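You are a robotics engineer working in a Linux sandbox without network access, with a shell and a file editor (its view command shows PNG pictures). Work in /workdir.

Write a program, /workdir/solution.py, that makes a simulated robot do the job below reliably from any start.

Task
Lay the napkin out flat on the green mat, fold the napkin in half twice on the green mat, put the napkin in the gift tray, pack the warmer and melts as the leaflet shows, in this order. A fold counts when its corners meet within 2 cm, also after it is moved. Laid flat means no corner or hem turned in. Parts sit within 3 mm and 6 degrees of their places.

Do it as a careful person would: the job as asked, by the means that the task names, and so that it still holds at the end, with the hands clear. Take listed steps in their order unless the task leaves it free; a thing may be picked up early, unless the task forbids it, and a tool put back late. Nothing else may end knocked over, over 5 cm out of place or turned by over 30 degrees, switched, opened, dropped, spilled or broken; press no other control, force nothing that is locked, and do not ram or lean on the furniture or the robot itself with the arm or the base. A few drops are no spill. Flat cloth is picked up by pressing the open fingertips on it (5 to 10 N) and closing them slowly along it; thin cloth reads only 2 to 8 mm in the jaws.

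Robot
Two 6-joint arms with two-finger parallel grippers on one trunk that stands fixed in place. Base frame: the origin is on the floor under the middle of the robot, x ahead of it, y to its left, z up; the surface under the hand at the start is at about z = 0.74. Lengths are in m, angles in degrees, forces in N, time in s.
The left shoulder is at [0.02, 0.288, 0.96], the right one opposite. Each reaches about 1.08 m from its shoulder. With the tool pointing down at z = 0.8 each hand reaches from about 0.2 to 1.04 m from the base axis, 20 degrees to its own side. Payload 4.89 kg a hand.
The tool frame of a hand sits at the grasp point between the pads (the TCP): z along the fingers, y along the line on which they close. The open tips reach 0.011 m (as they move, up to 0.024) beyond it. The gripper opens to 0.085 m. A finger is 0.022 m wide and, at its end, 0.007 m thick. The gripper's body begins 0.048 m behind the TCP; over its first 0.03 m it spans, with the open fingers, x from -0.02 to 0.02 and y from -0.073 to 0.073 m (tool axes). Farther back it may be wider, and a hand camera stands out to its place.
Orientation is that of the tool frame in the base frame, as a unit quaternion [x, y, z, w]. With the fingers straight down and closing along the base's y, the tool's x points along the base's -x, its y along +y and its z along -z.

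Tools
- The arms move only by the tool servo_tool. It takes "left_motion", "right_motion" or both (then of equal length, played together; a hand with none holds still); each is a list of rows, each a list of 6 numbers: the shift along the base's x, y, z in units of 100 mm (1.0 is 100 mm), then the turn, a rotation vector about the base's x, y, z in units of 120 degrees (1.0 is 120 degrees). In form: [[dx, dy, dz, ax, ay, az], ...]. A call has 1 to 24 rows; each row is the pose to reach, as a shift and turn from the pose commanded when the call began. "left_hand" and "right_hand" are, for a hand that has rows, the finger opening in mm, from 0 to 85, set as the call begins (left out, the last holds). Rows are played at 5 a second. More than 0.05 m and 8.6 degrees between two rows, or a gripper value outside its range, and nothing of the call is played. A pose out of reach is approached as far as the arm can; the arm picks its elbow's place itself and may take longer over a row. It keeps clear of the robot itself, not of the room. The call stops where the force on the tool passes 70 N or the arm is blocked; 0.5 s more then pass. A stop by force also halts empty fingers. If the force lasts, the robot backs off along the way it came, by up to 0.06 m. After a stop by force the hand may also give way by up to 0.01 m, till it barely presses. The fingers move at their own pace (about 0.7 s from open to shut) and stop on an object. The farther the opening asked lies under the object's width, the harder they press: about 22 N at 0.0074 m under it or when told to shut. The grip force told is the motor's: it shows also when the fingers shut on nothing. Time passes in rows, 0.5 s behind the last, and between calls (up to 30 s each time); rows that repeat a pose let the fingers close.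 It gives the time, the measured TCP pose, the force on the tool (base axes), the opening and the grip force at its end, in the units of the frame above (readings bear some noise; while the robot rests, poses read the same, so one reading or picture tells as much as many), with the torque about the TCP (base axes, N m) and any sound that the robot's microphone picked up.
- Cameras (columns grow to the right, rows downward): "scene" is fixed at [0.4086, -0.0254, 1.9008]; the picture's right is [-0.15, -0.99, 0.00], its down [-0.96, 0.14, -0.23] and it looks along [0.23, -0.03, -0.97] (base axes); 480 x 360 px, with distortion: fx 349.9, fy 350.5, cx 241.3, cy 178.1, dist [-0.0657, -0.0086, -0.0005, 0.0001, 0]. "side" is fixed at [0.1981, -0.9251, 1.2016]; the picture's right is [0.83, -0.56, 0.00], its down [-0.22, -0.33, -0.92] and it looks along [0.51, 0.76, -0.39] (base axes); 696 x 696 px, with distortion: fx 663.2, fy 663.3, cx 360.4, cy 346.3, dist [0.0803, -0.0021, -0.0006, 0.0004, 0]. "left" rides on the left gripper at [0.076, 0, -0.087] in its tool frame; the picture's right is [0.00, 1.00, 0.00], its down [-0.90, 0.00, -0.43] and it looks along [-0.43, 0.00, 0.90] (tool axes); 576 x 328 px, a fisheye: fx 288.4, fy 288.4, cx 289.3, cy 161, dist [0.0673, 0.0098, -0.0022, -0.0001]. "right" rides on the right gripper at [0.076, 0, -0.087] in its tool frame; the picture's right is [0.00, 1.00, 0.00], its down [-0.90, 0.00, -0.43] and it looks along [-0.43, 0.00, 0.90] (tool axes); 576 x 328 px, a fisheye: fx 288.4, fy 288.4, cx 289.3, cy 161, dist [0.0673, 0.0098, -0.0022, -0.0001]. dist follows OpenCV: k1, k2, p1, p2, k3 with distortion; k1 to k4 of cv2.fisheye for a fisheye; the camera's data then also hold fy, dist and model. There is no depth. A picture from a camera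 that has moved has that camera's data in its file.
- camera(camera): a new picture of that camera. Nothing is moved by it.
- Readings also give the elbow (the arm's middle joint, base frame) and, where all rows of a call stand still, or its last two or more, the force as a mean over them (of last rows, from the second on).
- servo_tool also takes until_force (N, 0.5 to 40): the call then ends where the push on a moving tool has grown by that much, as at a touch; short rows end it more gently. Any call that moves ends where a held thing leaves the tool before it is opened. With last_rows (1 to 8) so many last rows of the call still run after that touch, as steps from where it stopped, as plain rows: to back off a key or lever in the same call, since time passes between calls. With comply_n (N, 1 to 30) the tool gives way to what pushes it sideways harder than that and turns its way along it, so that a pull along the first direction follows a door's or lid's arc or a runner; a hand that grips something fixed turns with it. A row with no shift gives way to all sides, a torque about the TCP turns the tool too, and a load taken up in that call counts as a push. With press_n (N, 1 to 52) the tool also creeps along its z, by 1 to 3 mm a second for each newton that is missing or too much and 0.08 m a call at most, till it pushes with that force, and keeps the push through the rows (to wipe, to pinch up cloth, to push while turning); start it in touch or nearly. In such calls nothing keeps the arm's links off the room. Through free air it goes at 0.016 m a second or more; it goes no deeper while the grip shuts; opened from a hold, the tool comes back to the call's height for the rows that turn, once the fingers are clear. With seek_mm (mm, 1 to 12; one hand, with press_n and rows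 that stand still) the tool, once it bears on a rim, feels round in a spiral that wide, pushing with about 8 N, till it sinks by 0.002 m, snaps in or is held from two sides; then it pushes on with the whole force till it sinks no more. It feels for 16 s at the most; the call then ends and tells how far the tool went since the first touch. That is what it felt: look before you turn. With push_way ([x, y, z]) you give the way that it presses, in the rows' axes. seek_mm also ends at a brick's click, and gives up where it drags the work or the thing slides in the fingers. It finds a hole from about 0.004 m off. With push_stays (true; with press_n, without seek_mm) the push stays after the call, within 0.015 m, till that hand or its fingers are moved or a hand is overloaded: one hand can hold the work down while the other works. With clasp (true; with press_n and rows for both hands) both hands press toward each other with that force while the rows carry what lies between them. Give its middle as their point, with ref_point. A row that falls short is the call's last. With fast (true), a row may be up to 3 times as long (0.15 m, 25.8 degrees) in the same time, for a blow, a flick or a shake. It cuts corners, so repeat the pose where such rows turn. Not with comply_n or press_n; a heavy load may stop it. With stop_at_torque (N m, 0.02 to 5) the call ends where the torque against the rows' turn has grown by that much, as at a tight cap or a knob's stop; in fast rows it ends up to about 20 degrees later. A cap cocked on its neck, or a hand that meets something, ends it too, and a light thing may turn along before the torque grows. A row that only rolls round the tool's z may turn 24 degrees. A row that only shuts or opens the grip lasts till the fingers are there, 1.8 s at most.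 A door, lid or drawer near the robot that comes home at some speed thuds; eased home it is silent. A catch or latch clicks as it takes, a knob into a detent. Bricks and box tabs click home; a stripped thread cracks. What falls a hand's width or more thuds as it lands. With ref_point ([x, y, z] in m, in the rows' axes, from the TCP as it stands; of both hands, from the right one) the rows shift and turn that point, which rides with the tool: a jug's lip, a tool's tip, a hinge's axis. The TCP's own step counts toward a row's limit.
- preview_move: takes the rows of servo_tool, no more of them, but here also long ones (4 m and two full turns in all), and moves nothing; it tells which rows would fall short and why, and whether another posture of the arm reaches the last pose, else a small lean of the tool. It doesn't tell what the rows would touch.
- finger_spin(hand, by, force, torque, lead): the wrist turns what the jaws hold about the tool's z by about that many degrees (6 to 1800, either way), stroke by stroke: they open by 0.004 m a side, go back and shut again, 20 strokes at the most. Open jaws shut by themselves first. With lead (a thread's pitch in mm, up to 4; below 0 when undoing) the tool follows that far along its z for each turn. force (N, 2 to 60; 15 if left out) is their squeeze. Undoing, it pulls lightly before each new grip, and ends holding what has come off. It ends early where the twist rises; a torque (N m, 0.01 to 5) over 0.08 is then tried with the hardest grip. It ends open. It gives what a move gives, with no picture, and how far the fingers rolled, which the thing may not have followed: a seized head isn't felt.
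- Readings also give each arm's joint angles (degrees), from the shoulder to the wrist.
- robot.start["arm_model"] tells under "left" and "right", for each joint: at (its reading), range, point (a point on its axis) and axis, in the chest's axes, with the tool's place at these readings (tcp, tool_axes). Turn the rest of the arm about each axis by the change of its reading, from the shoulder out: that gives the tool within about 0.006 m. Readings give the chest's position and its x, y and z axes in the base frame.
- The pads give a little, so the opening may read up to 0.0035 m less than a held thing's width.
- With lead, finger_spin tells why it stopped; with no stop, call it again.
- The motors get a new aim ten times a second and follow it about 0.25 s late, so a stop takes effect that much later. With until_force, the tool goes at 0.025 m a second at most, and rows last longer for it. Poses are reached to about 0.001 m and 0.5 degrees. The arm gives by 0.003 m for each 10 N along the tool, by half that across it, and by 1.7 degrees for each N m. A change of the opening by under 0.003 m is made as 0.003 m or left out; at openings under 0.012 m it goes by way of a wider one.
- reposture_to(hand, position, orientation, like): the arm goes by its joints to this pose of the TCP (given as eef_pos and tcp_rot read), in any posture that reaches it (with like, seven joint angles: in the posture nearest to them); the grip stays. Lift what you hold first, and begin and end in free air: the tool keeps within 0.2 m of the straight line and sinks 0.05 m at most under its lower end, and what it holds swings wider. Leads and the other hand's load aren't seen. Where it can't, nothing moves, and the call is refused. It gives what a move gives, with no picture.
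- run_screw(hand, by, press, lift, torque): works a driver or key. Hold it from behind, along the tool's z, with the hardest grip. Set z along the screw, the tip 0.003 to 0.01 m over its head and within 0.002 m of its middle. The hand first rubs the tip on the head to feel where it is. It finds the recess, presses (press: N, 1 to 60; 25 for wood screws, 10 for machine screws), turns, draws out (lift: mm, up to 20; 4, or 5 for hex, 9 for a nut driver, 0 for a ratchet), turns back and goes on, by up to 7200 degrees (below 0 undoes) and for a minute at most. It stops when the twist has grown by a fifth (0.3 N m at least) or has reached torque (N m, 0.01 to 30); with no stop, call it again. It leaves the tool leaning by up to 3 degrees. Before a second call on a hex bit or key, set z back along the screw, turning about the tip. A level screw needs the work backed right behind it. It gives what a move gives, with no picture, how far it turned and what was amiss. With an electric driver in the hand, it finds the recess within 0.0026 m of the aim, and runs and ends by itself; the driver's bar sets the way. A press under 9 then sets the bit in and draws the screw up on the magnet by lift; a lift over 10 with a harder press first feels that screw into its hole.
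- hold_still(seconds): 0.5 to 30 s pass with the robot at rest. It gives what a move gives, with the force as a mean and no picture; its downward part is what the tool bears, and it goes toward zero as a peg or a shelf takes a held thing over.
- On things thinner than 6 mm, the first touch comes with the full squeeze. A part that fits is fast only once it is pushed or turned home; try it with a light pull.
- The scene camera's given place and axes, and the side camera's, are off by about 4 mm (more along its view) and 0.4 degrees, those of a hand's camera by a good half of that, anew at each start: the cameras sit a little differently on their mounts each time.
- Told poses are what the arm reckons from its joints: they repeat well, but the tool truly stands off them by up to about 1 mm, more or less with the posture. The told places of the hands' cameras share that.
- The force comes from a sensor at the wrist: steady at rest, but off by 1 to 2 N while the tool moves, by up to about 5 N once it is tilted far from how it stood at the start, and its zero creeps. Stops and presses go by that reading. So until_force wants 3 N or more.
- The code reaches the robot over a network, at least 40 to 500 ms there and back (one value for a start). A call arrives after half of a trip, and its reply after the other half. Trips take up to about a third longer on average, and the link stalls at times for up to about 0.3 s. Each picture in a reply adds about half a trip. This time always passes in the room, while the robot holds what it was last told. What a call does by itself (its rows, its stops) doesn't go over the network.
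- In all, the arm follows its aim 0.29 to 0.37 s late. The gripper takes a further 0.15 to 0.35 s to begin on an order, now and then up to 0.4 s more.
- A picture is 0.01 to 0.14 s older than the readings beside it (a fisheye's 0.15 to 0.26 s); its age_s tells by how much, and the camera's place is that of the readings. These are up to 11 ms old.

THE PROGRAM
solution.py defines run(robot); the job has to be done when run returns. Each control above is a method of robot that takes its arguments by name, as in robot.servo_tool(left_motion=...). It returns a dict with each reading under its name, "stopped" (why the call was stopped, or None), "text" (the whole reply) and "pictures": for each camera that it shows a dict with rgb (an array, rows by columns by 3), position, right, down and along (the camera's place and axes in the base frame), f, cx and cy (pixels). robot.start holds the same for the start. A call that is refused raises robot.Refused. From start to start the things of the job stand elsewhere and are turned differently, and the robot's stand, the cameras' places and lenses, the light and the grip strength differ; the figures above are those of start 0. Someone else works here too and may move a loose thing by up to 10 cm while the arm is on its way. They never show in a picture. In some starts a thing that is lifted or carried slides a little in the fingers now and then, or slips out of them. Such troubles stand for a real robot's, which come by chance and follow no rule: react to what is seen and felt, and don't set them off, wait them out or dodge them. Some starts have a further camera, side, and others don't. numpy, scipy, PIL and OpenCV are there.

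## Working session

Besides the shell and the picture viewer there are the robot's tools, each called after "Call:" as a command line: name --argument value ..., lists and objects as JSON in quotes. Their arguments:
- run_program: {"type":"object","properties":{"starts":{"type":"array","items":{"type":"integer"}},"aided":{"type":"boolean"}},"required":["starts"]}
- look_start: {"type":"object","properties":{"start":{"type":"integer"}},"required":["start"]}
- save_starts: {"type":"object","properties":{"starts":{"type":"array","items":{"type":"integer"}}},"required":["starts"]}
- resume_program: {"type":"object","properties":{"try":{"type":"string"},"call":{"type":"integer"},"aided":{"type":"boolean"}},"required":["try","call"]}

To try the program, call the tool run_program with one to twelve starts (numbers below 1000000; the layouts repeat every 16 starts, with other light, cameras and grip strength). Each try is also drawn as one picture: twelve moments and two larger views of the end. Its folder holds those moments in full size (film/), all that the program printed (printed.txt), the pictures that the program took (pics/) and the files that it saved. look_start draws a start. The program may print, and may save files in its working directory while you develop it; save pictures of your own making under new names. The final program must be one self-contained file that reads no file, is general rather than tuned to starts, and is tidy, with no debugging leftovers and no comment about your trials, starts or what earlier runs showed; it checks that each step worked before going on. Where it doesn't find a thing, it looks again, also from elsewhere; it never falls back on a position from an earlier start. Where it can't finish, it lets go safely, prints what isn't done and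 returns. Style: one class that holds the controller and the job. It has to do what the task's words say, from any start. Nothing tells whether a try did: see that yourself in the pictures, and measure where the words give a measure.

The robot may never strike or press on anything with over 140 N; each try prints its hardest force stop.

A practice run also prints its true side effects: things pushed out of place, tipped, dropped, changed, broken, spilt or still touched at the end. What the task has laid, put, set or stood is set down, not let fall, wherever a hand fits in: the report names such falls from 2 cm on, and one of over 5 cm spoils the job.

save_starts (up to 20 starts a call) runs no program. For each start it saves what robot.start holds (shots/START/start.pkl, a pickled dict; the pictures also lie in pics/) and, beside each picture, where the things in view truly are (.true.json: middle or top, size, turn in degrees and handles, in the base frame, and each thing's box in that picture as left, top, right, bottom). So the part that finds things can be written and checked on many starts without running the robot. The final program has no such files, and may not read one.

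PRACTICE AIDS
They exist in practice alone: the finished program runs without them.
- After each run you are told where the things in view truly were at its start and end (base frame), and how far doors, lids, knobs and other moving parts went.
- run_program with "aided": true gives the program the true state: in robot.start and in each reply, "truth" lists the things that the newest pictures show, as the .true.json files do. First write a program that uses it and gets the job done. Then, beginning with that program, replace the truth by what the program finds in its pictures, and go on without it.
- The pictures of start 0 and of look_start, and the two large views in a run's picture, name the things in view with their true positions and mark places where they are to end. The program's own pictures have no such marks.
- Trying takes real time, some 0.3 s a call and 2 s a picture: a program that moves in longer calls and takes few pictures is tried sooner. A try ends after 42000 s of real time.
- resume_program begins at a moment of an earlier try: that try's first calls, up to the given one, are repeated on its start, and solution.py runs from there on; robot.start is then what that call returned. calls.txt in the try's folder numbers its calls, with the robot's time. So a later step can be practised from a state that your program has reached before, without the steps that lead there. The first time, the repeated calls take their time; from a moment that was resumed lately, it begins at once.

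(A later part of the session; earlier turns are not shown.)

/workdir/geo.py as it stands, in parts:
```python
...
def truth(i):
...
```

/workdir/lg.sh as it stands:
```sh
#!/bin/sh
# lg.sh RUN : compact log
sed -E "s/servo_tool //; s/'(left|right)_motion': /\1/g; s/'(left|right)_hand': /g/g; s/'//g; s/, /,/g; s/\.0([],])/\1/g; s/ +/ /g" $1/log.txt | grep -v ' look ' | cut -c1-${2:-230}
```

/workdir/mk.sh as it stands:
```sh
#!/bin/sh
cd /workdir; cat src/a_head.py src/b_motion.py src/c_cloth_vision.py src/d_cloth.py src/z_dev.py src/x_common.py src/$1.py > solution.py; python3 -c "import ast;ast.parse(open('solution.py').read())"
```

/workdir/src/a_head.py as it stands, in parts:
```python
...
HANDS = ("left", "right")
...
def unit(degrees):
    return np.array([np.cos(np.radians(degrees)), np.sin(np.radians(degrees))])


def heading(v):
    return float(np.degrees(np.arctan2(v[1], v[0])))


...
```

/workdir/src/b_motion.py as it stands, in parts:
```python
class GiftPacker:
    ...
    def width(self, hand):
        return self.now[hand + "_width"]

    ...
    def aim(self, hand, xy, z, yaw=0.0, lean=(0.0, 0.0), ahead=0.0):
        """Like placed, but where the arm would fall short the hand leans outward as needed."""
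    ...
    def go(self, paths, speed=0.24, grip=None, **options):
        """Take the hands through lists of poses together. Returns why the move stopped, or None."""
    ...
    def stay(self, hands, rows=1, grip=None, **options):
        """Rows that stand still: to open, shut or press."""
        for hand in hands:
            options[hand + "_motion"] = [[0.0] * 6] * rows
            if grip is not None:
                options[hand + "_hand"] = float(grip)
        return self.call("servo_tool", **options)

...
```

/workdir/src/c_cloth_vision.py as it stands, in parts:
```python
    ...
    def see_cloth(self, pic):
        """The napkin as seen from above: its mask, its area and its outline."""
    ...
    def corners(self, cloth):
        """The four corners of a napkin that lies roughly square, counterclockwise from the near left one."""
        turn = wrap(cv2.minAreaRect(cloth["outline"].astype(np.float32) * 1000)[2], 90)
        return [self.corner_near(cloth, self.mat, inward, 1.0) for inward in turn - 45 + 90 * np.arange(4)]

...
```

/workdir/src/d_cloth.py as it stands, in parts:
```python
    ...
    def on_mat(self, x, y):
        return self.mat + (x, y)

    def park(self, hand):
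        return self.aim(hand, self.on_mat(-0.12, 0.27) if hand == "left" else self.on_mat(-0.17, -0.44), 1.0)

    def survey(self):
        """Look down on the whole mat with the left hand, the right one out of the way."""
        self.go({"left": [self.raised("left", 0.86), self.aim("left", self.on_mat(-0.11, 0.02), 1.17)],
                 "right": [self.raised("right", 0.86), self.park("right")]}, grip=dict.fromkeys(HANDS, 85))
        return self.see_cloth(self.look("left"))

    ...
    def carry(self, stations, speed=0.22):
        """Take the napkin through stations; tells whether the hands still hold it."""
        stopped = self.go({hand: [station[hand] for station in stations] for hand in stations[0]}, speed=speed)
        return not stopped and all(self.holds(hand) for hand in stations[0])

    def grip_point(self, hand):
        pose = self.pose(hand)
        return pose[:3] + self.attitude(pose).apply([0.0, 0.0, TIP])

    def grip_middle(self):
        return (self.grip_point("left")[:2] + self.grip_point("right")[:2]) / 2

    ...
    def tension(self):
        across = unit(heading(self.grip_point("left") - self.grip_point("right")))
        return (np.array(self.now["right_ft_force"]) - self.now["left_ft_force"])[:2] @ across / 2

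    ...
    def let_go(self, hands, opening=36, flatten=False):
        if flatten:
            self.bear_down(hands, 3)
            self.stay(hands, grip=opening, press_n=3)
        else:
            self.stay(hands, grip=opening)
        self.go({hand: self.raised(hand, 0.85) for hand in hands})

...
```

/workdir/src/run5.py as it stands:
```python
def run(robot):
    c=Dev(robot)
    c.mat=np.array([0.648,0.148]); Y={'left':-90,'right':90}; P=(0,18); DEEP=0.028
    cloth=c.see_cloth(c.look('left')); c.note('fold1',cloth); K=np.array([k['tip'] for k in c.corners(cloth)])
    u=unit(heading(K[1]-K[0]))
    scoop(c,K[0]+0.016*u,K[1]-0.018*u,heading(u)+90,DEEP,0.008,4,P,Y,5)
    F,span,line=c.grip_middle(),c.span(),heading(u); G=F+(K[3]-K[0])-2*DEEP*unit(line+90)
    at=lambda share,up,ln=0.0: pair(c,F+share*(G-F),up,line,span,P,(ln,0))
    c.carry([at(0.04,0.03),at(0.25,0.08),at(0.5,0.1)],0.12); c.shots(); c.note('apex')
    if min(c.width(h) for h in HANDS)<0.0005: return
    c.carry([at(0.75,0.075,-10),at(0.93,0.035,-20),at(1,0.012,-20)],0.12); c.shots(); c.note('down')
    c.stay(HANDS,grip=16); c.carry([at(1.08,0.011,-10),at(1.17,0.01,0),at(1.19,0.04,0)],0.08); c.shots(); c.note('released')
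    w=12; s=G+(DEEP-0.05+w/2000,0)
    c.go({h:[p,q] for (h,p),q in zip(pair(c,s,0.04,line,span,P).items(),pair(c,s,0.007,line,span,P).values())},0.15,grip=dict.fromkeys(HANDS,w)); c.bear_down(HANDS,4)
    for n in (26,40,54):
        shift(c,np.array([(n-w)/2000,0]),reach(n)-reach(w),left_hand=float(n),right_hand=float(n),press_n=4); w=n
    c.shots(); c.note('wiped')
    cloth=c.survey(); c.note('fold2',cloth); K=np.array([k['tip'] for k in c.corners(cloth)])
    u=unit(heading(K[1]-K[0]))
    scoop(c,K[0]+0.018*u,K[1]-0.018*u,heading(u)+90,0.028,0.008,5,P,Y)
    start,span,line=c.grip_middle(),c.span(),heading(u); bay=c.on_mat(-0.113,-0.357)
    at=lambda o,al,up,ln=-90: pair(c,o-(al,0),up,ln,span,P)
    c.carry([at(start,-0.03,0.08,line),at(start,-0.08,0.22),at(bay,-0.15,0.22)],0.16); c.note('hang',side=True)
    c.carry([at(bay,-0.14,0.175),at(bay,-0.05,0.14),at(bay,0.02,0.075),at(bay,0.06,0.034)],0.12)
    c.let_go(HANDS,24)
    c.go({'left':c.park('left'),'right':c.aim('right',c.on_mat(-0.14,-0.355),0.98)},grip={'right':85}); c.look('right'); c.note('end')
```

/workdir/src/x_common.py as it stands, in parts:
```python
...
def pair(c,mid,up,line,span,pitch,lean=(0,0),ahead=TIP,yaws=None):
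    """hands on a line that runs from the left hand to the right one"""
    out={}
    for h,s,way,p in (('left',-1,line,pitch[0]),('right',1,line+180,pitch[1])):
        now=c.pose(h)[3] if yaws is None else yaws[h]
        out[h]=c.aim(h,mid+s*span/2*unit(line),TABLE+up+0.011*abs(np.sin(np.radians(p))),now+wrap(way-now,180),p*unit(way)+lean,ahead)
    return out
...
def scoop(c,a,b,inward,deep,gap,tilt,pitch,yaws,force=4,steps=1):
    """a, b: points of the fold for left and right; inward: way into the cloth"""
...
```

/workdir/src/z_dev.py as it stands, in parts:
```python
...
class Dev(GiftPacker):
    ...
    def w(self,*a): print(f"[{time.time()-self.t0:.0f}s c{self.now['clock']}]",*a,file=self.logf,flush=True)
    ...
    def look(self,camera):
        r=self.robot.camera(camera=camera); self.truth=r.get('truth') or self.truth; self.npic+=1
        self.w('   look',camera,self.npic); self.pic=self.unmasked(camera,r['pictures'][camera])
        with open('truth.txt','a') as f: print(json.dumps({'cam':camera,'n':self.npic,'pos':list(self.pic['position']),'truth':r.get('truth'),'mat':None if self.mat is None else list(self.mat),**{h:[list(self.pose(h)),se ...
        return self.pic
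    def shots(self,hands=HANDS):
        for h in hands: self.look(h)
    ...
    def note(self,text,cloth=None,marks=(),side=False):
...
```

```bash
cd /workdir && python3 - <<'E'
import json
l=open('runs/016_start8/truth.txt').readlines()
d=json.loads(l[0])
for t in d['truth']: print(t)
E
cat tail_notes.py; python3 tail_notes.py v/a.png 'flat 1,fold1' runs/011_start*
```

```text
{'name': 'napkin', 'centre': [0.625, 0.124, 0.742], 'corners': [[0.46, 0.204, 0.745], [0.457, 0.039, 0.75], [0.794, 0.042, 0.752], [0.79, 0.207, 0.741]], 'top_z': 0.753, 'own_corners': [[0.46, 0.2, 0.744], [0.792, 0.2, 0.741], [0.79, 0.207, 0.741], [0.46, 0.204, 0.745]], 'lies_open': 0.5}
{'name': 'green mat', 'top': [0.648, 0.148, 0.74], 'size': [0.44, 0.44], 'yaw': -90.0}
{'name': 'gift tray', 'top': [0.535, -0.207, 0.758], 'size': [0.208, 0.208], 'yaw': -90.0}
{'name': 'beeswax tealight', 'centre': [0.488, -0.377, 0.764], 'size': [0.038, 0.038, 0.024], 'yaw': -90.0, 'tilt': 0, 'foot_top_z': [0.752, 0.776]}
{'name': 'melt warmer', 'centre': [0.691, -0.377, 0.781], 'size': [0.058, 0.058, 0.058], 'yaw': -73.0, 'tilt': 0, 'foot_top_z': [0.752, 0.81]}
{'name': 'warmer dish', 'centre': [0.72, -0.478, 0.762], 'size': [0.058, 0.058, 0.021], 'yaw': 21.0, 'tilt': 0, 'foot_top_z': [0.752, 0.773]}
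{'name': 'pink wax melt', 'centre': [0.574, -0.464, 0.762], 'size': [0.03, 0.03, 0.021], 'yaw': 95.0, 'tilt': 0, 'foot_top_z': [0.752, 0.773]}
{'name': 'green wax melt', 'centre': [0.602, -0.396, 0.762], 'size': [0.03, 0.03, 0.021], 'yaw': -163.0, 'tilt': 0, 'foot_top_z': [0.752, 0.773]}
{'name': 'orange wax melt', 'centre': [0.509, -0.512, 0.762], 'size': [0.03, 0.03, 0.021], 'yaw': -90.0, 'tilt': 0, 'foot_top_z': [0.752, 0.773]}
{'name': 'purple wax melt', 'centre': [0.521, -0.449, 0.762], 'size': [0.03, 0.03, 0.021], 'yaw': 180.0, 'tilt': 0, 'foot_top_z': [0.752, 0.773]}
{'name': 'red wax melt', 'centre': [0.423, -0.405, 0.762], 'size': [0.03, 0.03, 0.021], 'yaw': 90.0, 'tilt': 0, 'foot_top_z': [0.752, 0.773]}
{'name': 'gift board', 'centre': [0.586, -0.322, 0.746], 'size': [0.48, 0.335, 0.012], 'yaw': -90.0, 'tilt': 0, 'foot_top_z': [0.74, 0.752]}
{'name': 'gift tray', 'centre': [0.582, -0.207, 0.765], 'size': [0.222, 0.317, 0.026], 'yaw': -90.0, 'tilt': 0, 'foot_top_z': [0.752, 0.778]}
import sys,glob,cv2,numpy as np,re,json
out=sys.argv[1]; keys=sys.argv[2].split(','); rows=[]
for d in sys.argv[3:]:
    row=[]
    for key in keys:
        m=[re.search(r' N(\d+) ',l) for l in open(d+'/log.txt') if re.search(r' N\d+ '+key,l)]
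        im=cv2.imread(f"{d}/n{int(m[-1].group(1)):02d}.png") if m else None
        row.append(np.zeros((351,375,3),np.uint8) if im is None else cv2.resize(im,(375,351)))
    rows.append(np.vstack(row))
cv2.imwrite(out,np.hstack(rows))
```

```bash
cd /workdir
cat > src/run6.py <<'E'
def run(robot):
    c=Dev(robot)
    c.mat=np.array([0.648,0.148]); Y={'left':-90,'right':90}; P=(0,16); DEEP=0.021
    cloth=c.see_cloth(c.look('left')); c.note('fold1',cloth); K=np.array([k['tip'] for k in c.corners(cloth)])
    c.w('K',np.round((K-c.mat)*1000).tolist())
    u=unit(heading(K[1]-K[0]))
    scoop(c,K[0]+0.016*u,K[1]-0.018*u,heading(u)+90,DEEP,0.008,3.5,P,Y,5)
    F,span,line=c.grip_middle(),c.span(),heading(u); v=unit(line+90)
    G=F+(K[3]-K[0])-((F-K[0])@v+0.007)*v
    at=lambda share,up,ln=0.0: pair(c,F+share*(G-F),up,line,span,P,(ln,0))
    c.carry([at(0.03,0.025),at(0.14,0.06)],0.12); c.shots(); c.note('lifted')
    if min(c.width(h) for h in HANDS)<0.0005: return
    c.carry([at(0.3,0.1),at(0.5,0.115),at(0.75,0.085,-10),at(0.9,0.05,-15)],0.14); c.shots(); c.note('near')
    c.carry([at(0.98,0.022,-15),at(1,0.008,-15)],0.1); c.note('down')
    c.stay(HANDS,grip=14); c.carry([at(1.06,0.009,-10),at(1.1,0.012,0),at(1.11,0.05,0)],0.08); c.shots(); c.note('released')
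    cloth=c.survey(); c.note('fold2',cloth); K=np.array([k['tip'] for k in c.corners(cloth)])
    c.w('K',np.round((K-c.mat)*1000).tolist())
    u=unit(heading(K[2]-K[3]))
    scoop(c,K[3]+0.017*u,K[2]-0.018*u,heading(u)-90,0.036,0.008,4,P,Y,5)
    start,span,line=c.grip_middle(),c.span(),heading(u); bay=c.on_mat(-0.113,-0.355)
    at=lambda o,al,up,ln=-90: pair(c,o+(al,0),up,ln,span,P)
    c.carry([at(start,-0.01,0.025,line),at(start,-0.04,0.06,line)],0.12); c.shots(); c.note('lifted')
    c.carry([at(start,-0.1,0.14),at(start,-0.12,0.21),at(bay,-0.14,0.21)],0.16); c.note('hang',side=True)
    c.carry([at(bay,-0.14,0.16),at(bay,-0.06,0.13),at(bay,0.012,0.07),at(bay,0.047,0.029)],0.12); c.note('in',side=True)
    c.let_go(HANDS,36); c.shots()
    c.go({'left':c.park('left'),'right':c.aim('right',c.on_mat(-0.14,-0.355),0.98)},grip={'right':85}); c.look('right'); c.note('end',side=True)
E
./mk.sh run6
```

```text
(no output)
```

Call:
resume_program --try "011_start8" --call 55 --aided true

```text
start 8: the program ran to its end; ended at 171 s after 46 calls; force stops 0; side effects: none; picture: runs/017_start8/film.png
truly, at the start (base frame, m): napkin middle [0.666, 0.094, 0.764], its own corners [[0.575, 0.089, 0.742], [0.624, -0.003, 0.741], [0.619, 0.026, 0.744], [0.714, 0.221, 0.754]], 21% lying open; green mat top [0.648, 0.148, 0.74], turned -90.0 degrees; gift tray top [0.535, -0.207, 0.758], turned -90.0 degrees; beeswax tealight middle [0.488, -0.377, 0.764], turned -90.0 degrees; melt warmer middle [0.691, -0.377, 0.781], turned -73.0 degrees; warmer dish middle [0.72, -0.478, 0.762], turned 21.0 degrees; pink wax melt middle [0.574, -0.464, 0.762], turned 95.0 degrees; green wax melt middle [0.602, -0.396, 0.762], turned -163.0 degrees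; orange wax melt middle [0.509, -0.512, 0.762], turned -90.0 degrees; purple wax melt middle [0.521, -0.449, 0.762], turned 180.0 degrees; red wax melt middle [0.423, -0.405, 0.762], turned 90.0 degrees; gift tray middle [0.582, -0.207, 0.765], turned -90.0 degrees; gift board middle [0.586, -0.322, 0.746], turned -90.0 degrees; gift leaflet middle [0.929, -0.262, 0.873], turned -107.0 degrees
truly, at the end (base frame, m): napkin middle [0.53, -0.198, 0.766], its own corners [[0.485, -0.248, 0.776], [0.606, -0.141, 0.766], [0.606, -0.12, 0.759], [0.574, -0.145, 0.762]], 23% lying open; green mat top [0.648, 0.148, 0.74], turned -90.0 degrees; gift tray top [0.535, -0.207, 0.758], turned -90.0 degrees; beeswax tealight middle [0.489, -0.377, 0.764], turned -90.0 degrees; melt warmer middle [0.691, -0.377, 0.781], turned -73.0 degrees; warmer dish middle [0.72, -0.478, 0.762], turned 21.0 degrees; pink wax melt middle [0.574, -0.464, 0.762], turned 95.0 degrees; green wax melt middle [0.602, -0.396, 0.762], turned -163.0 degrees; orange wax melt middle [0.509, -0.512, 0.762], turned -90.0 degrees; purple wax melt middle [0.521, -0.449, 0.762], turned 180.0 degrees; red wax melt middle [0.423, -0.405, 0.762], turned 90.0 degrees; gift tray middle [0.582, -0.207, 0.765], turned -90.0 degrees; gift board middle [0.586, -0.322, 0.746], turned -90.0 degrees; gift leaflet middle [0.929, -0.262, 0.873], turned -107.0 degrees
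```

```bash
cd /workdir && ./lg.sh runs/017_start8 200 | grep -E ' N[0-9]|K |g0|STOP|TEXT'; ls runs/017_start8/pics/*.png | xargs -n1 basename | tr '\n' ' '; cat tipcrop.py; python3 tipcrop.py v/a.png runs/017_start8 76 10
```

```text
[2s c112.4] N1 fold1 area 0.0576 TRUE open 0.5 top 0.753 [[-188,52,4],[144,52,1],[142,59,1],[-188,56,5]]
[2s c112.4] K [[-191,51],[-188,-114],[149,-108],[137,56]]
[12s c116.3] {left13,g29,right13,g29.0} |l [0.4621,0.1838,0.8131][-89,4,0] F[-0.3,-0.1,-0.4] w0.0293 g0.0 |r [0.4651,0.0468,0.8161][91,3,16] F[-0.6,-0.2,-0.6] w0.0289 g0.0
[21s c117.8] {left3,right3} |l [0.4623,0.184,0.7678][-89,3,-0] F[-0.7,-0.7,0.9] w0.0293 g0.1 |r [0.465,0.0457,0.7697][91,3,16] F[-0.4,0.3,-0.3] w0.0289 g0.1
[37s c119.3] {press_n: 5,left3,right3} |l [0.4628,0.1838,0.7645][-89,3,-0] F[0,-0.4,1.5] w0.0293 g0.0 |r [0.4656,0.0471,0.7666][91,3,16] F[-1,-2.2,4.2] w0.0289 g0.5
[58s c120.8] {press_n: 5,left3,right3} |l [0.4628,0.1838,0.7644][-89,3,-0] F[-0.3,0.2,6.1] w0.0293 g0.3 |r [0.4656,0.0471,0.7666][91,3,16] F[-0.8,-2,4] w0.0289 g0.2
[88s c123.2] {left1,right1,g0,g0,press_n: 5} |l [0.4759,0.1829,0.7689][-89,3,0] F[-1.5,-1.7,14] w0.0027 g33.9 |r [0.4773,0.0481,0.766][91,3,16] F[-1.3,0.6,3.3] w0.0015 g34.2
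[99s c123.2] N2 scooped TRUE open 0.48 top 0.766 [[-177,52,0],[143,53,1],[134,72,1],[-166,51,1]]
[127s c125.8] N3 lifted TRUE open 0.44 top 0.809 [[-180,40,36],[143,53,1],[134,72,1],[-131,51,47]]
[173s c129.6] N4 near TRUE open 0.25 top 0.799 [[-10,-28,26],[143,53,1],[134,72,1],[98,53,42]]
[200s c132] N5 down TRUE open 0.25 top 0.799 [[-10,-28,26],[143,53,1],[134,72,1],[98,53,42]]
[218s c133.5] {left1,g14,right1,g14.0} |l [0.7846,0.1874,0.7708][-89,-15,-0] F[-0.5,-0.3,0.3] w0.0137 g0.0 |r [0.7865,0.0523,0.7723][91,-15,16] F[-0.1,0,-0.1] w0.0137 g0.0
[241s c135.6] {left6,right6} |l [0.8118,0.1872,0.8134][-89,0,0] F[-0.4,-0.3,-0.6] w0.0137 g0.0 |r [0.815,0.0526,0.8147][91,-0,16] F[-0.6,0.4,-0.5] w0.0137 g0.0
[246s c135.6] N6 released TRUE open 0.25 top 0.773 [[41,-19,29],[166,51,1],[159,71,1],[132,46,5]]
[254s c140] {left14,g85,right14,g85.0} |l [0.5376,0.1683,1.1701][0,0,0] F[-0.5,-1.3,0.1] w0.0851 g0.0 |r [0.4777,-0.2918,1.0004][0,0,-0] F[-0.4,0.1,-0.1] w0.0847 g0.0
[257s c140] N7 fold2 area 0.0274 TRUE open 0.25 top 0.773 [[41,-19,29],[166,51,1],[159,71,1],[132,46,5]]
[257s c140] K [[8,71],[7,-85],[158,-106],[167,56]]
[264s c143.9] {left13,g44,right13,g44.0} |l [0.8026,0.1875,0.8119][-93,-4,1] F[-0.6,-1,0.1] w0.0448 g0.0 |r [0.7944,0.0541,0.8147][86,-3,16] F[-0.6,-0.2,-0.3] w0.0441 g0.1
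[269s c145.2] {left2,right2} |l [0.8015,0.1877,0.7681][-93,-4,0] F[-0.1,-0.9,-0.1] w0.0448 g0.0 |r [0.7951,0.0537,0.7701][87,-3,16] F[0,-0.2,-0.3] w0.0441 g0.0
[281s c146.7] {press_n: 5,left3,right3} |l [0.8019,0.1876,0.7634][-93,-4,0] F[-0.3,-0.1,2.2] w0.0448 g0.1 |r [0.7946,0.0558,0.7653][87,-3,16] F[-0.8,-0.5,1.9] w0.0441 g0.0
[293s c148.2] {press_n: 5,left3,right3} |l [0.8023,0.1876,0.763][-93,-4,0] F[0,0.1,5.3] w0.0448 g0.8 |r [0.795,0.0561,0.7652][87,-3,16] F[-0.8,-2,5.4] w0.0445 g0.9
[327s c150.8] {left1,right1,g0,g0,press_n: 5} |l [0.782,0.1882,0.7657][-93,-4,0] F[0.1,-1,9] w0.003 g33.5 |r [0.7751,0.0577,0.7667][87,-3,16] F[0.9,0.4,7.5] w0.0023 g34.1
[348s c150.8] N8 scooped TRUE open 0.21 top 0.777 [[41,-6,27],[134,45,11],[135,65,1],[132,40,4]]
[413s c153.4] N9 lifted TRUE open 0.17 top 0.827 [[14,-8,13],[94,46,63],[95,66,53],[92,41,56]]
[532s c159] N10 hang TRUE open 0.1 top 0.979 [[-288,-404,135],[-252,-287,219],[-253,-267,208],[-254,-293,212]]
[616s c162.9] N11 in TRUE open 0.21 top 0.799 [[-160,-398,35],[-64,-288,37],[-64,-268,26],[-66,-293,30]]
[648s c164.9] {left1,g36,right1,g36.0} |l [0.5823,-0.1451,0.7916][-90,0,0] F[-0.7,0,0.2] w0.0361 g0.0 |r [0.5826,-0.2756,0.794][90,0,16] F[-0.5,-0.1,-0.4] w0.0365 g0.1
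[667s c166.2] {left2,right2} |l [0.5821,-0.1449,0.8496][-90,0,0] F[-0.1,-0.5,-0.3] w0.0361 g0.1 |r [0.5821,-0.2755,0.8497][90,0,16] F[-0.6,0.1,-0.9] w0.0365 g0.2
[683s c170.6] {left14,right14,g85.0} |l [0.5281,0.4182,1.0002][0,0,-0] F[0.1,-1.1,0.2] w0.0361 g0.1 |r [0.508,-0.2069,0.9803][0,0,0] F[-0.9,-0.2,-0.6] w0.0847 g0.0
[688s c170.6] N12 end TRUE open 0.23 top 0.798 [[-163,-396,36],[-42,-289,26],[-42,-268,19],[-74,-293,22]]
075_left.png 081_left.png 082_right.png 085_left.png 086_right.png 088_left.png 089_right.png 091_left.png 093_right.png 097_left.png 098_right.png 101_left.png 107_left.png 108_right.png 110_left.png 111_right.png 113_left.png 114_right.png 117_side.png 119_side.png 122_left.png 123_right.png 126_right.png 127_side.png import sys,glob,cv2,numpy as np
# tipcrop.py OUT run [first] : lower middle of hand pictures, one row a hand
out,d=sys.argv[1],sys.argv[2]; first=int(sys.argv[3]) if len(sys.argv)>3 else 0; n=int(sys.argv[4]) if len(sys.argv)>4 else 5; rows=[]
for h in ('left','right'):
    fs=[f for f in sorted(glob.glob(f'{d}/pics/*_{h}.png')) if int(f.split('/')[-1][:3])>=first][:n]
    ims=[]
    for f in fs:
        im=cv2.resize(cv2.imread(f)[98:,174:404],(380,380),interpolation=cv2.INTER_CUBIC); cv2.putText(im,f.split('/')[-1][:-4],(2,14),0,0.5,(0,255,255),1); ims.append(im)
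    while len(ims)<n: ims.append(np.zeros((380,380,3),np.uint8))
    rows.append(np.hstack(ims))
cv2.imwrite(out,np.vstack(rows))
```

View /workdir/v/a.png

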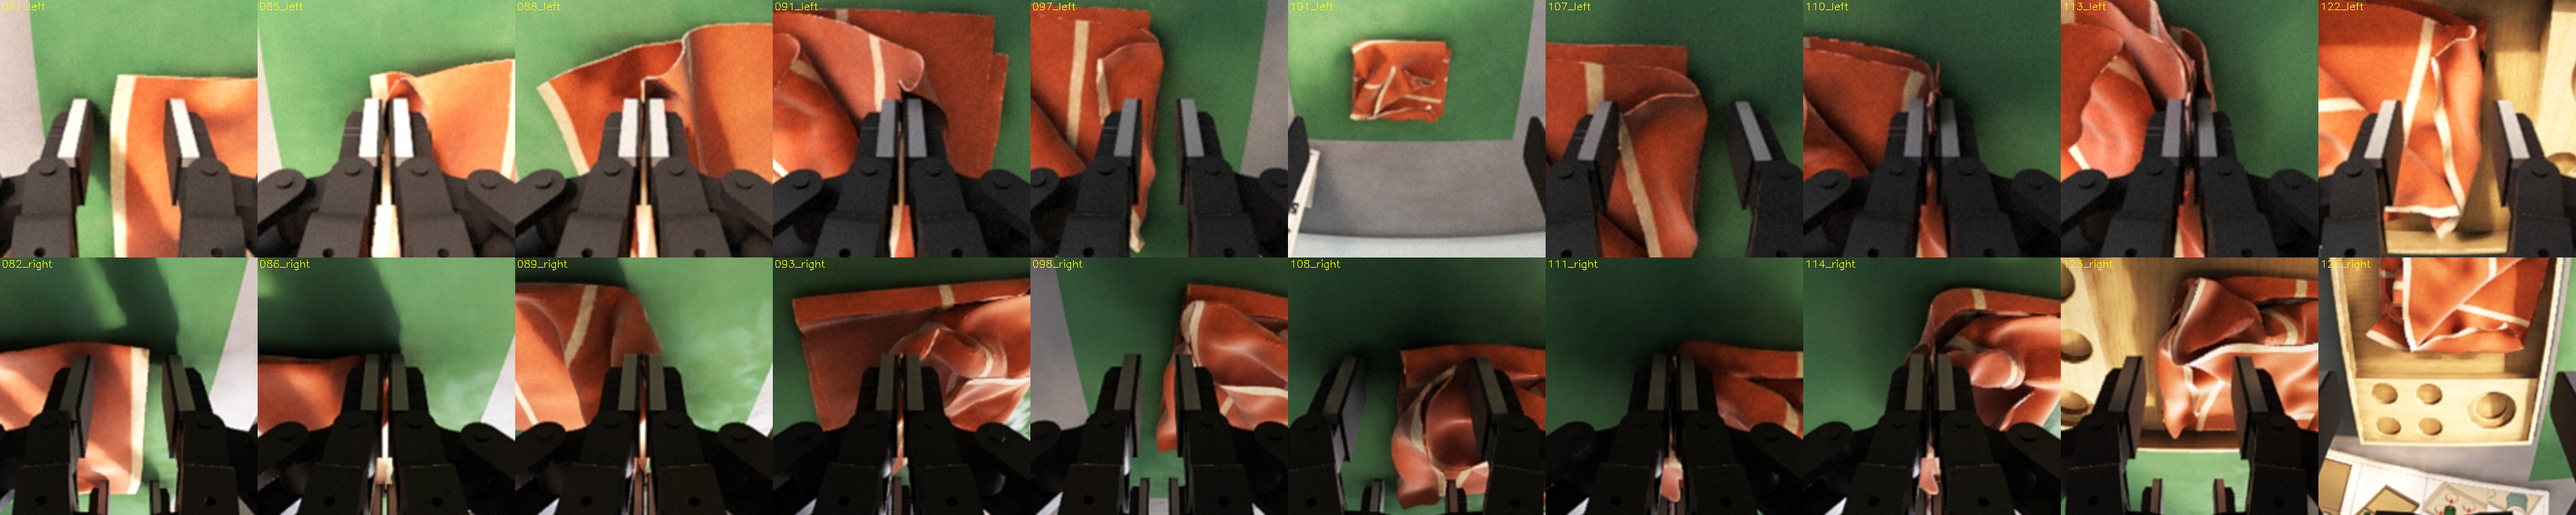

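```bash
cd /workdir
cat > src/run7.py <<'E'
def run(robot):
    c=Dev(robot)
    c.mat=np.array([0.648,0.148]); Y={'left':-90,'right':90}; P=(0,16); DEEP=0.034
    cloth=c.see_cloth(c.look('left')); c.note('fold1',cloth); K=np.array([k['tip'] for k in c.corners(cloth)])
    u=unit(heading(K[1]-K[0]))
    scoop(c,K[0]+0.016*u,K[1]-0.018*u,heading(u)+90,DEEP,0.008,3,P,Y,5)
    F,span,line=c.grip_middle(),c.span(),heading(u); inset=(c.grip_point('left')[:2]-K[0])@u
    at=lambda x,up,ln=-90: pair(c,F+(x,0),up,ln,span,P)
    c.carry([at(0.01,0.025,line),at(0.03,0.06,line)],0.12); c.shots(); c.note('lifted')
    if min(c.width(h) for h in HANDS)<0.0005: return
    c.carry([at(0.06,0.2),at(0.02,0.33),at(0,0.335)],0.2); c.note('hang',side=True)
    c.carry([at(0.01,0.31),at(0.09,0.283),at(0.15,0.235),at(0.3,0.1)],0.16); c.note('laid',side=True)
    c.carry([at(0.25,0.115),at(0.17,0.11),at(0.12,0.085)],0.16)
    tips={}
    for h,way in (('left',-45),('right',45)):
        cl=c.see_cloth(c.look(h)); o=cl['outline']; tips[h]=o[np.argmin(o@unit(way))]; c.note('tail',cl,[tips[h]])
    c.w('tips',[np.round((t-c.mat)*1000).tolist() for t in tips.values()])
    line=heading(tips['right']-tips['left']); G=tips['left']+(inset+span/2+0.002)*unit(line)+0.027*unit(line+90)
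    c.carry([pair(c,G+(0.02,0),0.045,line,span,P),pair(c,G,0.013,line,span,P)],0.1); c.shots(); c.note('down')
    c.let_go(HANDS,44); c.shots(); c.note('released')
    cloth=c.survey(); c.note('fold2',cloth); K=np.array([k['tip'] for k in c.corners(cloth)])
    c.w('K',np.round((K-c.mat)*1000).tolist())
    u=unit(heading(K[1]-K[0]))
    scoop(c,K[0]+0.018*u,K[1]-0.018*u,heading(u)+90,0.038,0.008,4,P,Y,5)
    start,span,line=c.grip_middle(),c.span(),heading(u); bay=c.on_mat(-0.113,-0.355)
    at=lambda o,al,up,ln=-90: pair(c,o-(al,0),up,ln,span,P)
    c.carry([at(start,-0.01,0.025,line),at(start,-0.04,0.06,line)],0.12); c.shots(); c.note('lifted')
    c.carry([at(start,-0.08,0.14),at(start,-0.09,0.21),at(bay,-0.13,0.21)],0.16); c.note('hang',side=True)
    c.carry([at(bay,-0.13,0.16),at(bay,-0.06,0.13),at(bay,0.012,0.07),at(bay,0.047,0.032)],0.12); c.note('in',side=True)
    c.let_go(HANDS,44); c.shots()
    c.go({'left':c.park('left'),'right':c.aim('right',c.on_mat(-0.14,-0.355),0.98)},grip={'right':85}); c.look('right'); c.note('end',side=True)
E
./mk.sh run7
```

```text
(no output)
```

Call:
resume_program --try "011_start8" --call 55 --aided true

```text
start 8: the program ran to its end; ended at 180 s after 53 calls; force stops 0; side effects: none; picture: runs/018_start8/film.png
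truly, at the start (base frame, m): napkin middle [0.666, 0.094, 0.764], its own corners [[0.575, 0.089, 0.742], [0.624, -0.003, 0.741], [0.619, 0.026, 0.744], [0.714, 0.221, 0.754]], 21% lying open; green mat top [0.648, 0.148, 0.74], turned -90.0 degrees; gift tray top [0.535, -0.207, 0.758], turned -90.0 degrees; beeswax tealight middle [0.488, -0.377, 0.764], turned -90.0 degrees; melt warmer middle [0.691, -0.377, 0.781], turned -73.0 degrees; warmer dish middle [0.72, -0.478, 0.762], turned 21.0 degrees; pink wax melt middle [0.574, -0.464, 0.762], turned 95.0 degrees; green wax melt middle [0.602, -0.396, 0.762], turned -163.0 degrees; orange wax melt middle [0.509, -0.512, 0.762], turned -90.0 degrees; purple wax melt middle [0.521, -0.449, 0.762], turned 180.0 degrees; red wax melt middle [0.423, -0.405, 0.762], turned 90.0 degrees; gift tray middle [0.582, -0.207, 0.765], turned -90.0 degrees; gift board middle [0.586, -0.322, 0.746], turned -90.0 degrees; gift leaflet middle [0.929, -0.262, 0.873], turned -107.0 degrees
truly, at the end (base frame, m): napkin middle [0.57, -0.185, 0.768], its own corners [[0.461, -0.134, 0.766], [0.473, -0.132, 0.759], [0.642, -0.062, 0.745], [0.461, -0.127, 0.767]], 33% lying open; green mat top [0.648, 0.148, 0.74], turned -90.0 degrees; gift tray top [0.535, -0.207, 0.758], turned -90.0 degrees; beeswax tealight middle [0.488, -0.377, 0.764], turned -90.0 degrees; melt warmer middle [0.691, -0.377, 0.781], turned -73.0 degrees; warmer dish middle [0.72, -0.478, 0.762], turned 21.0 degrees; pink wax melt middle [0.574, -0.464, 0.762], turned 95.0 degrees; green wax melt middle [0.602, -0.396, 0.762], turned -163.0 degrees; orange wax melt middle [0.509, -0.512, 0.762], turned -90.0 degrees; purple wax melt middle [0.521,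 -0.449, 0.762], turned 180.0 degrees; red wax melt middle [0.423, -0.405, 0.762], turned 90.0 degrees; gift tray middle [0.582, -0.207, 0.765], turned -90.0 degrees; gift board middle [0.586, -0.322, 0.746], turned -90.0 degrees; gift leaflet middle [0.929, -0.262, 0.873], turned -107.0 degrees
```

```bash
cd /workdir && ./lg.sh runs/018_start8 200 | grep -E ' N[0-9]|K |tips|g0,|STOP|TEXT'; ls runs/018_start8/pics/*.png | xargs -n1 basename | tr '\n' ' '; python3 tipcrop.py v/a.png runs/018_start8 76 12; python3 - <<'E'
import cv2,numpy as np
im=cv2.imread('/workdir/v/a.png'); h,w=im.shape[:2]
cv2.imwrite('/workdir/v/a.png',cv2.resize(np.vstack([im[:,:w//2],im[:,w//2:]]),None,fx=0.85,fy=0.85,interpolation=cv2.INTER_AREA))
E
```

```text
[2s c112.4] N1 fold1 area 0.0576 TRUE open 0.5 top 0.753 [[-188,52,4],[144,52,1],[142,59,1],[-188,56,5]]
[76s c125.1] {left1,right1,g0,g0,press_n: 5} |l [0.4886,0.1836,0.7654][-89,3,0] F[-1.6,0,8.6] w0.0053 g13.4 |r [0.492,0.0485,0.7663][91,3,16] F[-1.5,-0.7,9.9] w0.0027 g4.5
[86s c125.1] N2 scooped TRUE open 0.46 top 0.76 [[-159,51,5],[146,52,1],[145,59,1],[-159,54,9]]
[114s c127.5] N3 lifted TRUE open 0.42 top 0.814 [[-129,52,59],[146,52,1],[145,59,1],[-129,55,63]]
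[145s c130.9] N4 hang TRUE open 0.06 top 1.092 [[-157,50,338],[-154,46,24],[-146,54,29],[-158,53,342]]
[186s c134.9] N5 laid TRUE open 0.39 top 0.858 [[143,50,103],[-112,42,2],[-104,51,1],[143,54,107]]
[217s c137.6] N6 tail area 0.0109 TRUE open 0.25 top 0.843 [[-37,51,88],[-113,42,2],[-104,51,1],[-37,54,92]]
[222s c137.6] N7 tail area 0.0176 TRUE open 0.25 top 0.843 [[-37,51,88],[-113,42,2],[-104,51,1],[-37,54,92]]
[222s c137.6] tips [[-113,44],[-106,-114]]
[256s c140.4] N8 down TRUE open 0.25 top 0.77 [[-86,42,15],[-112,43,2],[-103,51,1],[-86,45,20]]
[277s c144.3] N9 released TRUE open 0.25 top 0.759 [[-109,40,12],[-112,43,1],[-103,51,1],[-108,45,14]]
[286s c148.5] N10 fold2 area 0.0297 TRUE open 0.25 top 0.759 [[-109,40,12],[-112,43,1],[-103,51,1],[-108,45,14]]
[286s c148.5] K [[-116,41],[-107,-118],[60,-115],[49,53]]
[375s c160.1] {left1,right1,g0,g0,press_n: 5} |l [0.5683,0.172,0.7661][-87,4,0] F[-1.2,-0.5,11] w0.0027 g22.9 |r [0.577,0.046,0.7668][93,3,16] F[-0.5,0,8.1] w0.0095 g32.5
[388s c160.1] N11 scooped TRUE open 0.23 top 0.77 [[-80,33,23],[-80,43,2],[-99,47,1],[-83,43,30]]
[424s c162.5] N12 lifted TRUE open 0.24 top 0.823 [[-39,34,75],[-46,39,49],[-93,50,1],[-41,43,83]]
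[485s c167.5] N13 hang TRUE open 0.16 top 0.977 [[17,-286,230],[10,-280,203],[-2,-205,1],[16,-276,237]]
[540s c171.3] N14 in TRUE open 0.3 top 0.799 [[-161,-286,52],[-165,-281,23],[-5,-211,4],[-162,-277,59]]
[588s c179.1] N15 end TRUE open 0.33 top 0.794 [[-187,-282,26],[-175,-280,19],[-6,-210,5],[-187,-275,27]]
075_left.png 082_left.png 084_right.png 086_left.png 087_right.png 089_left.png 090_right.png 093_side.png 095_side.png 097_left.png 099_right.png 101_left.png 102_right.png 105_left.png 106_right.png 109_left.png 115_left.png 116_right.png 118_left.png 119_right.png 121_left.png 122_right.png 125_side.png 127_side.png 130_left.png 131_right.png 134_right.png 135_side.png 
```

View /workdir/v/a.png

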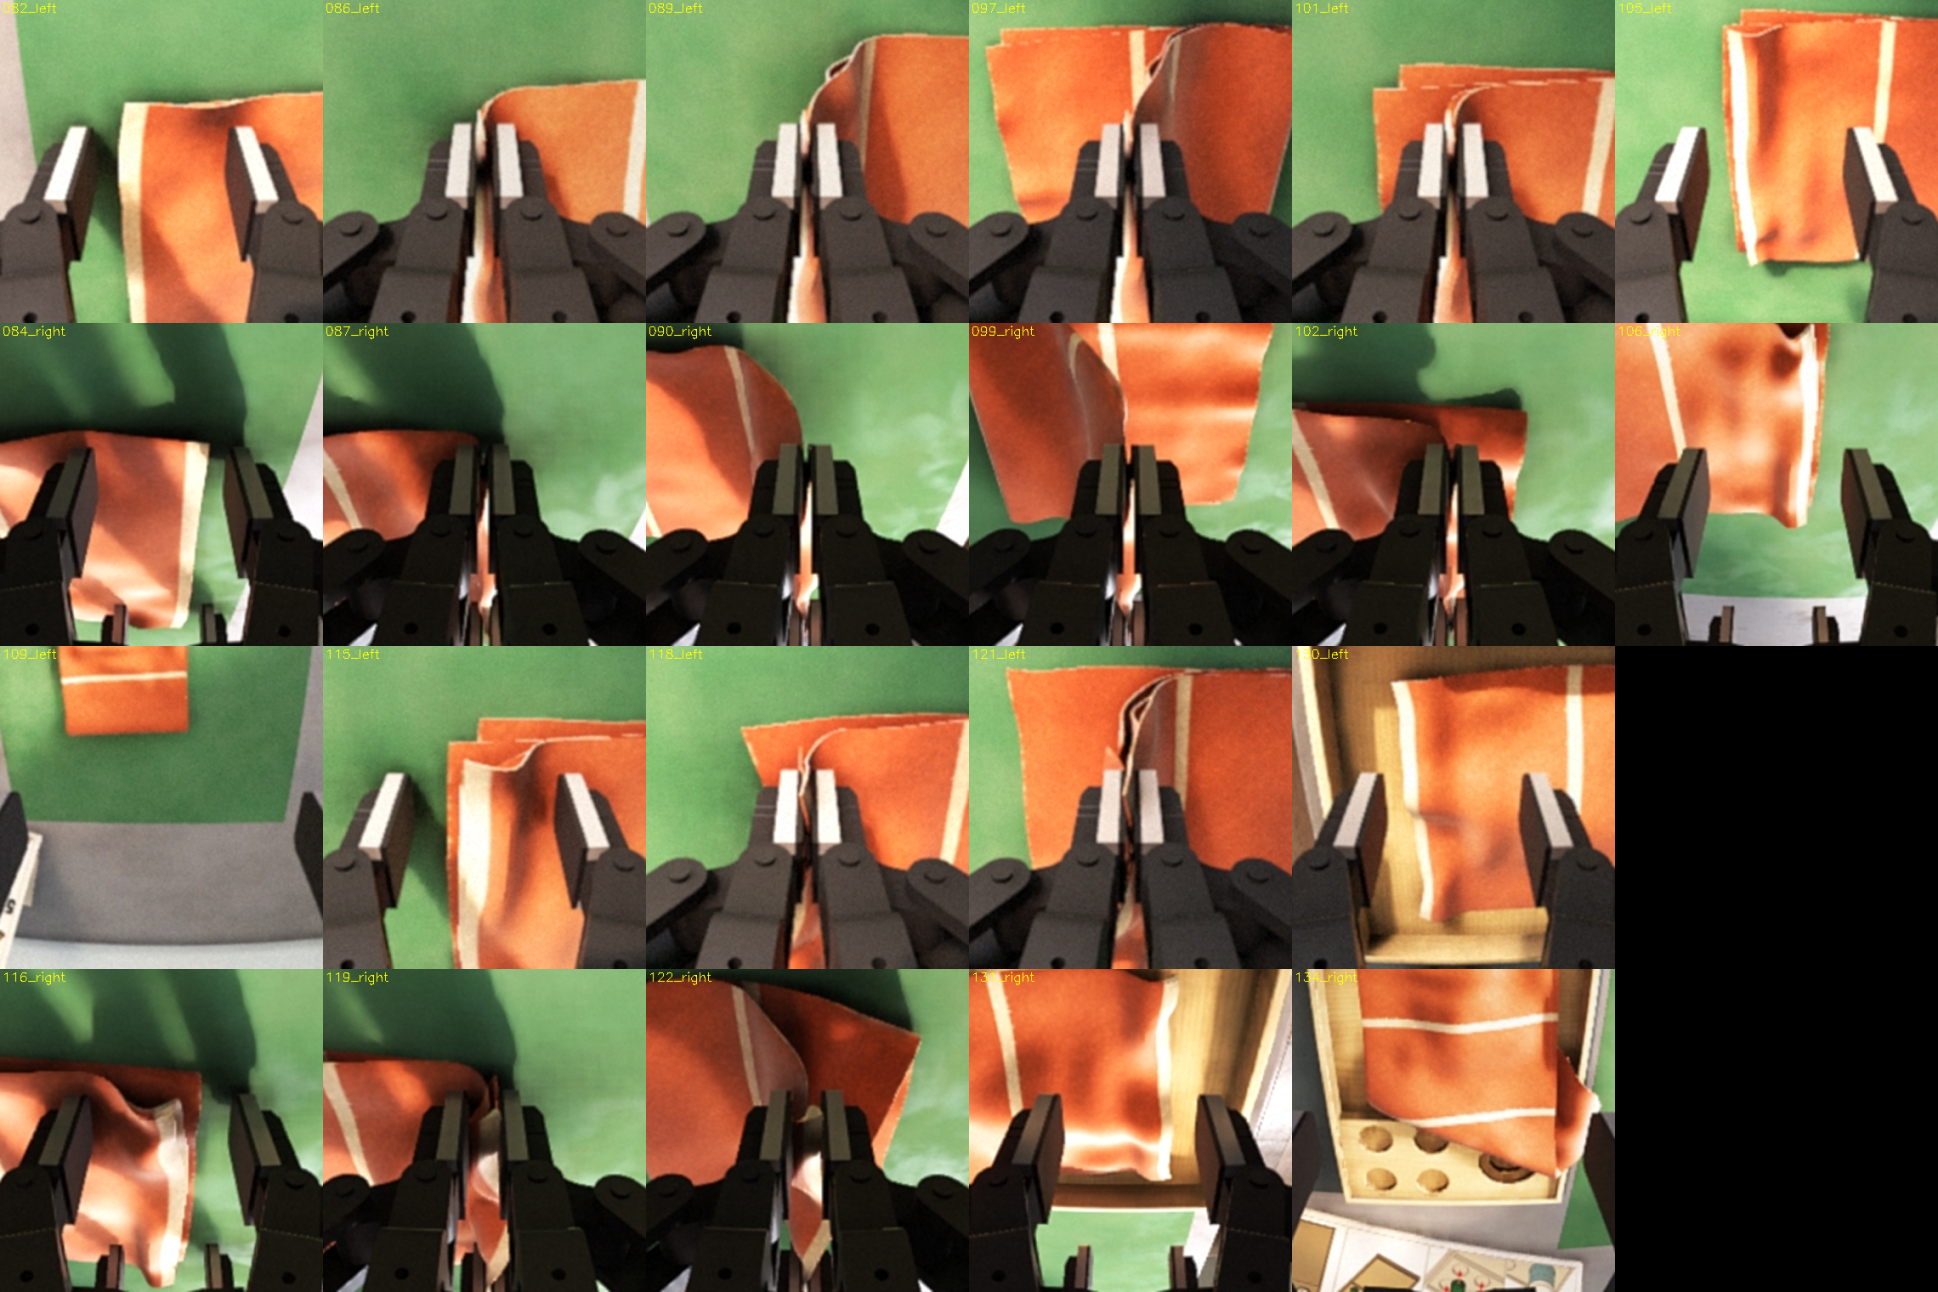

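```bash
cd /workdir
cat > src/run8.py <<'E'
def run(robot):
    c=Dev(robot)
    c.mat=np.array([0.648,0.148]); Y={'left':-90,'right':90}; P=(0,22); DEEP=0.034
    cloth=c.see_cloth(c.look('left')); c.note('fold1',cloth); K=np.array([k['tip'] for k in c.corners(cloth)])
    u=unit(heading(K[1]-K[0]))
    scoop(c,K[0]+0.034*u,K[1]-0.018*u,heading(u)+90,DEEP,0.008,3,P,Y,5)
    F,span,line=c.grip_middle(),c.span(),heading(u); inset=(c.grip_point('left')[:2]-K[0])@u
    at=lambda x,up,ln=-90,lean=0: pair(c,F+(x,0),up,ln,span,P,(lean,0))
    c.carry([at(0.01,0.025,line),at(0.03,0.06,line)],0.12); c.shots(); c.note('lifted')
    if min(c.width(h) for h in HANDS)<0.0005: return
    c.carry([at(0.06,0.2),at(0.02,0.33),at(0,0.335)],0.2); c.note('hang')
    c.carry([at(0.01,0.31),at(0.09,0.283),at(0.15,0.235),at(0.29,0.11,lean=25)],0.16)
    c.carry([at(0.25,0.115,lean=20),at(0.17,0.11,lean=20),at(0.12,0.085,lean=20)],0.16)
    tips={}
    for h,way in (('left',-45),('right',45)):
        cl=c.see_cloth(c.look(h)); o=cl['outline']; tips[h]=o[np.argmin(o@unit(way))]; c.note('tail',cl,[tips[h]])
    c.w('tips',[np.round((t-c.mat)*1000).tolist() for t in tips.values()])
    line=heading(tips['right']-tips['left']); G=tips['left']+(inset+span/2-0.002)*unit(line)+0.024*unit(line+90)
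    c.carry([pair(c,G+(0.02,0),0.045,line,span,P,(20,0)),pair(c,G,0.016,line,span,P,(20,0))],0.1); c.shots(); c.note('down')
    c.stay(HANDS,grip=30); c.carry([pair(c,G-(0.03,0),0.07,line,span,P,(10,0))]); c.shots(); c.note('released')
    cloth=c.survey(); c.note('fold2',cloth); K=np.array([k['tip'] for k in c.corners(cloth)])
    c.w('K',np.round((K-c.mat)*1000).tolist())
    u=unit(heading(K[2]-K[3])); P=(8,8)
    scoop(c,K[3]+0.018*u,K[2]-0.018*u,heading(u)-90,0.028,0.008,5,P,Y,4)
    start,span,line=c.grip_middle(),c.span(),heading(u); bay=c.on_mat(-0.113,-0.355)
    at=lambda o,al,up,ln=-90: pair(c,o+(al,0),up,ln,span,P)
    c.carry([at(start,-0.03,0.07,line),at(start,-0.08,0.15),at(start,-0.09,0.2)],0.16); c.note('hang',side=True)
    for k in range(3):
        span+=0.003; c.carry([at(start,-0.09,0.2)]); c.note(f'taut {c.tension():.1f} {c.span():.4f}',side=True)
        if c.tension()>1.5: break
    c.carry([at(bay,-0.135,0.21),at(bay,-0.135,0.17),at(bay,-0.05,0.135),at(bay,0.025,0.07),at(bay,0.06,0.034)],0.14); c.note('in',side=True)
    c.let_go(HANDS,30)
    c.go({'left':c.park('left'),'right':c.aim('right',c.on_mat(-0.14,-0.355),0.98)},grip={'right':85}); c.look('right'); c.note('end',side=True)
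E
./mk.sh run8
```

```text
(no output)
```

Call:
resume_program --try "011_start8" --call 55 --aided true

```text
start 8: the program ran to its end; ended at 176 s after 47 calls; force stops 0; side effects: none; picture: runs/019_start8/film.png
truly, at the start (base frame, m): napkin middle [0.666, 0.094, 0.764], its own corners [[0.575, 0.089, 0.742], [0.624, -0.003, 0.741], [0.619, 0.026, 0.744], [0.714, 0.221, 0.754]], 21% lying open; green mat top [0.648, 0.148, 0.74], turned -90.0 degrees; gift tray top [0.535, -0.207, 0.758], turned -90.0 degrees; beeswax tealight middle [0.488, -0.377, 0.764], turned -90.0 degrees; melt warmer middle [0.691, -0.377, 0.781], turned -73.0 degrees; warmer dish middle [0.72, -0.478, 0.762], turned 21.0 degrees; pink wax melt middle [0.574, -0.464, 0.762], turned 95.0 degrees; green wax melt middle [0.602, -0.396, 0.762], turned -163.0 degrees; orange wax melt middle [0.509, -0.512, 0.762], turned -90.0 degrees; purple wax melt middle [0.521, -0.449, 0.762], turned 180.0 degrees; red wax melt middle [0.423, -0.405, 0.762], turned 90.0 degrees; gift tray middle [0.582, -0.207, 0.765], turned -90.0 degrees; gift board middle [0.586, -0.322, 0.746], turned -90.0 degrees; gift leaflet middle [0.929, -0.262, 0.873], turned -107.0 degrees
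truly, at the end (base frame, m): napkin middle [0.536, -0.212, 0.762], its own corners [[0.469, -0.134, 0.76], [0.436, -0.167, 0.759], [0.454, -0.121, 0.759], [0.47, -0.124, 0.764]], 28% lying open; green mat top [0.648, 0.148, 0.74], turned -90.0 degrees; gift tray top [0.535, -0.207, 0.758], turned -90.0 degrees; beeswax tealight middle [0.488, -0.377, 0.764], turned -90.0 degrees; melt warmer middle [0.691, -0.377, 0.781], turned -73.0 degrees; warmer dish middle [0.72, -0.478, 0.762], turned 21.0 degrees; pink wax melt middle [0.574, -0.464, 0.762], turned 95.0 degrees; green wax melt middle [0.602, -0.396, 0.762], turned -163.0 degrees; orange wax melt middle [0.509, -0.512, 0.762], turned -90.0 degrees; purple wax melt middle [0.521, -0.449, 0.762], turned 180.0 degrees; red wax melt middle [0.423, -0.405, 0.762], turned 90.0 degrees; gift tray middle [0.582, -0.207, 0.765], turned -90.0 degrees; gift board middle [0.586, -0.322, 0.746], turned -90.0 degrees; gift leaflet middle [0.929, -0.262, 0.873], turned -107.0 degrees
```

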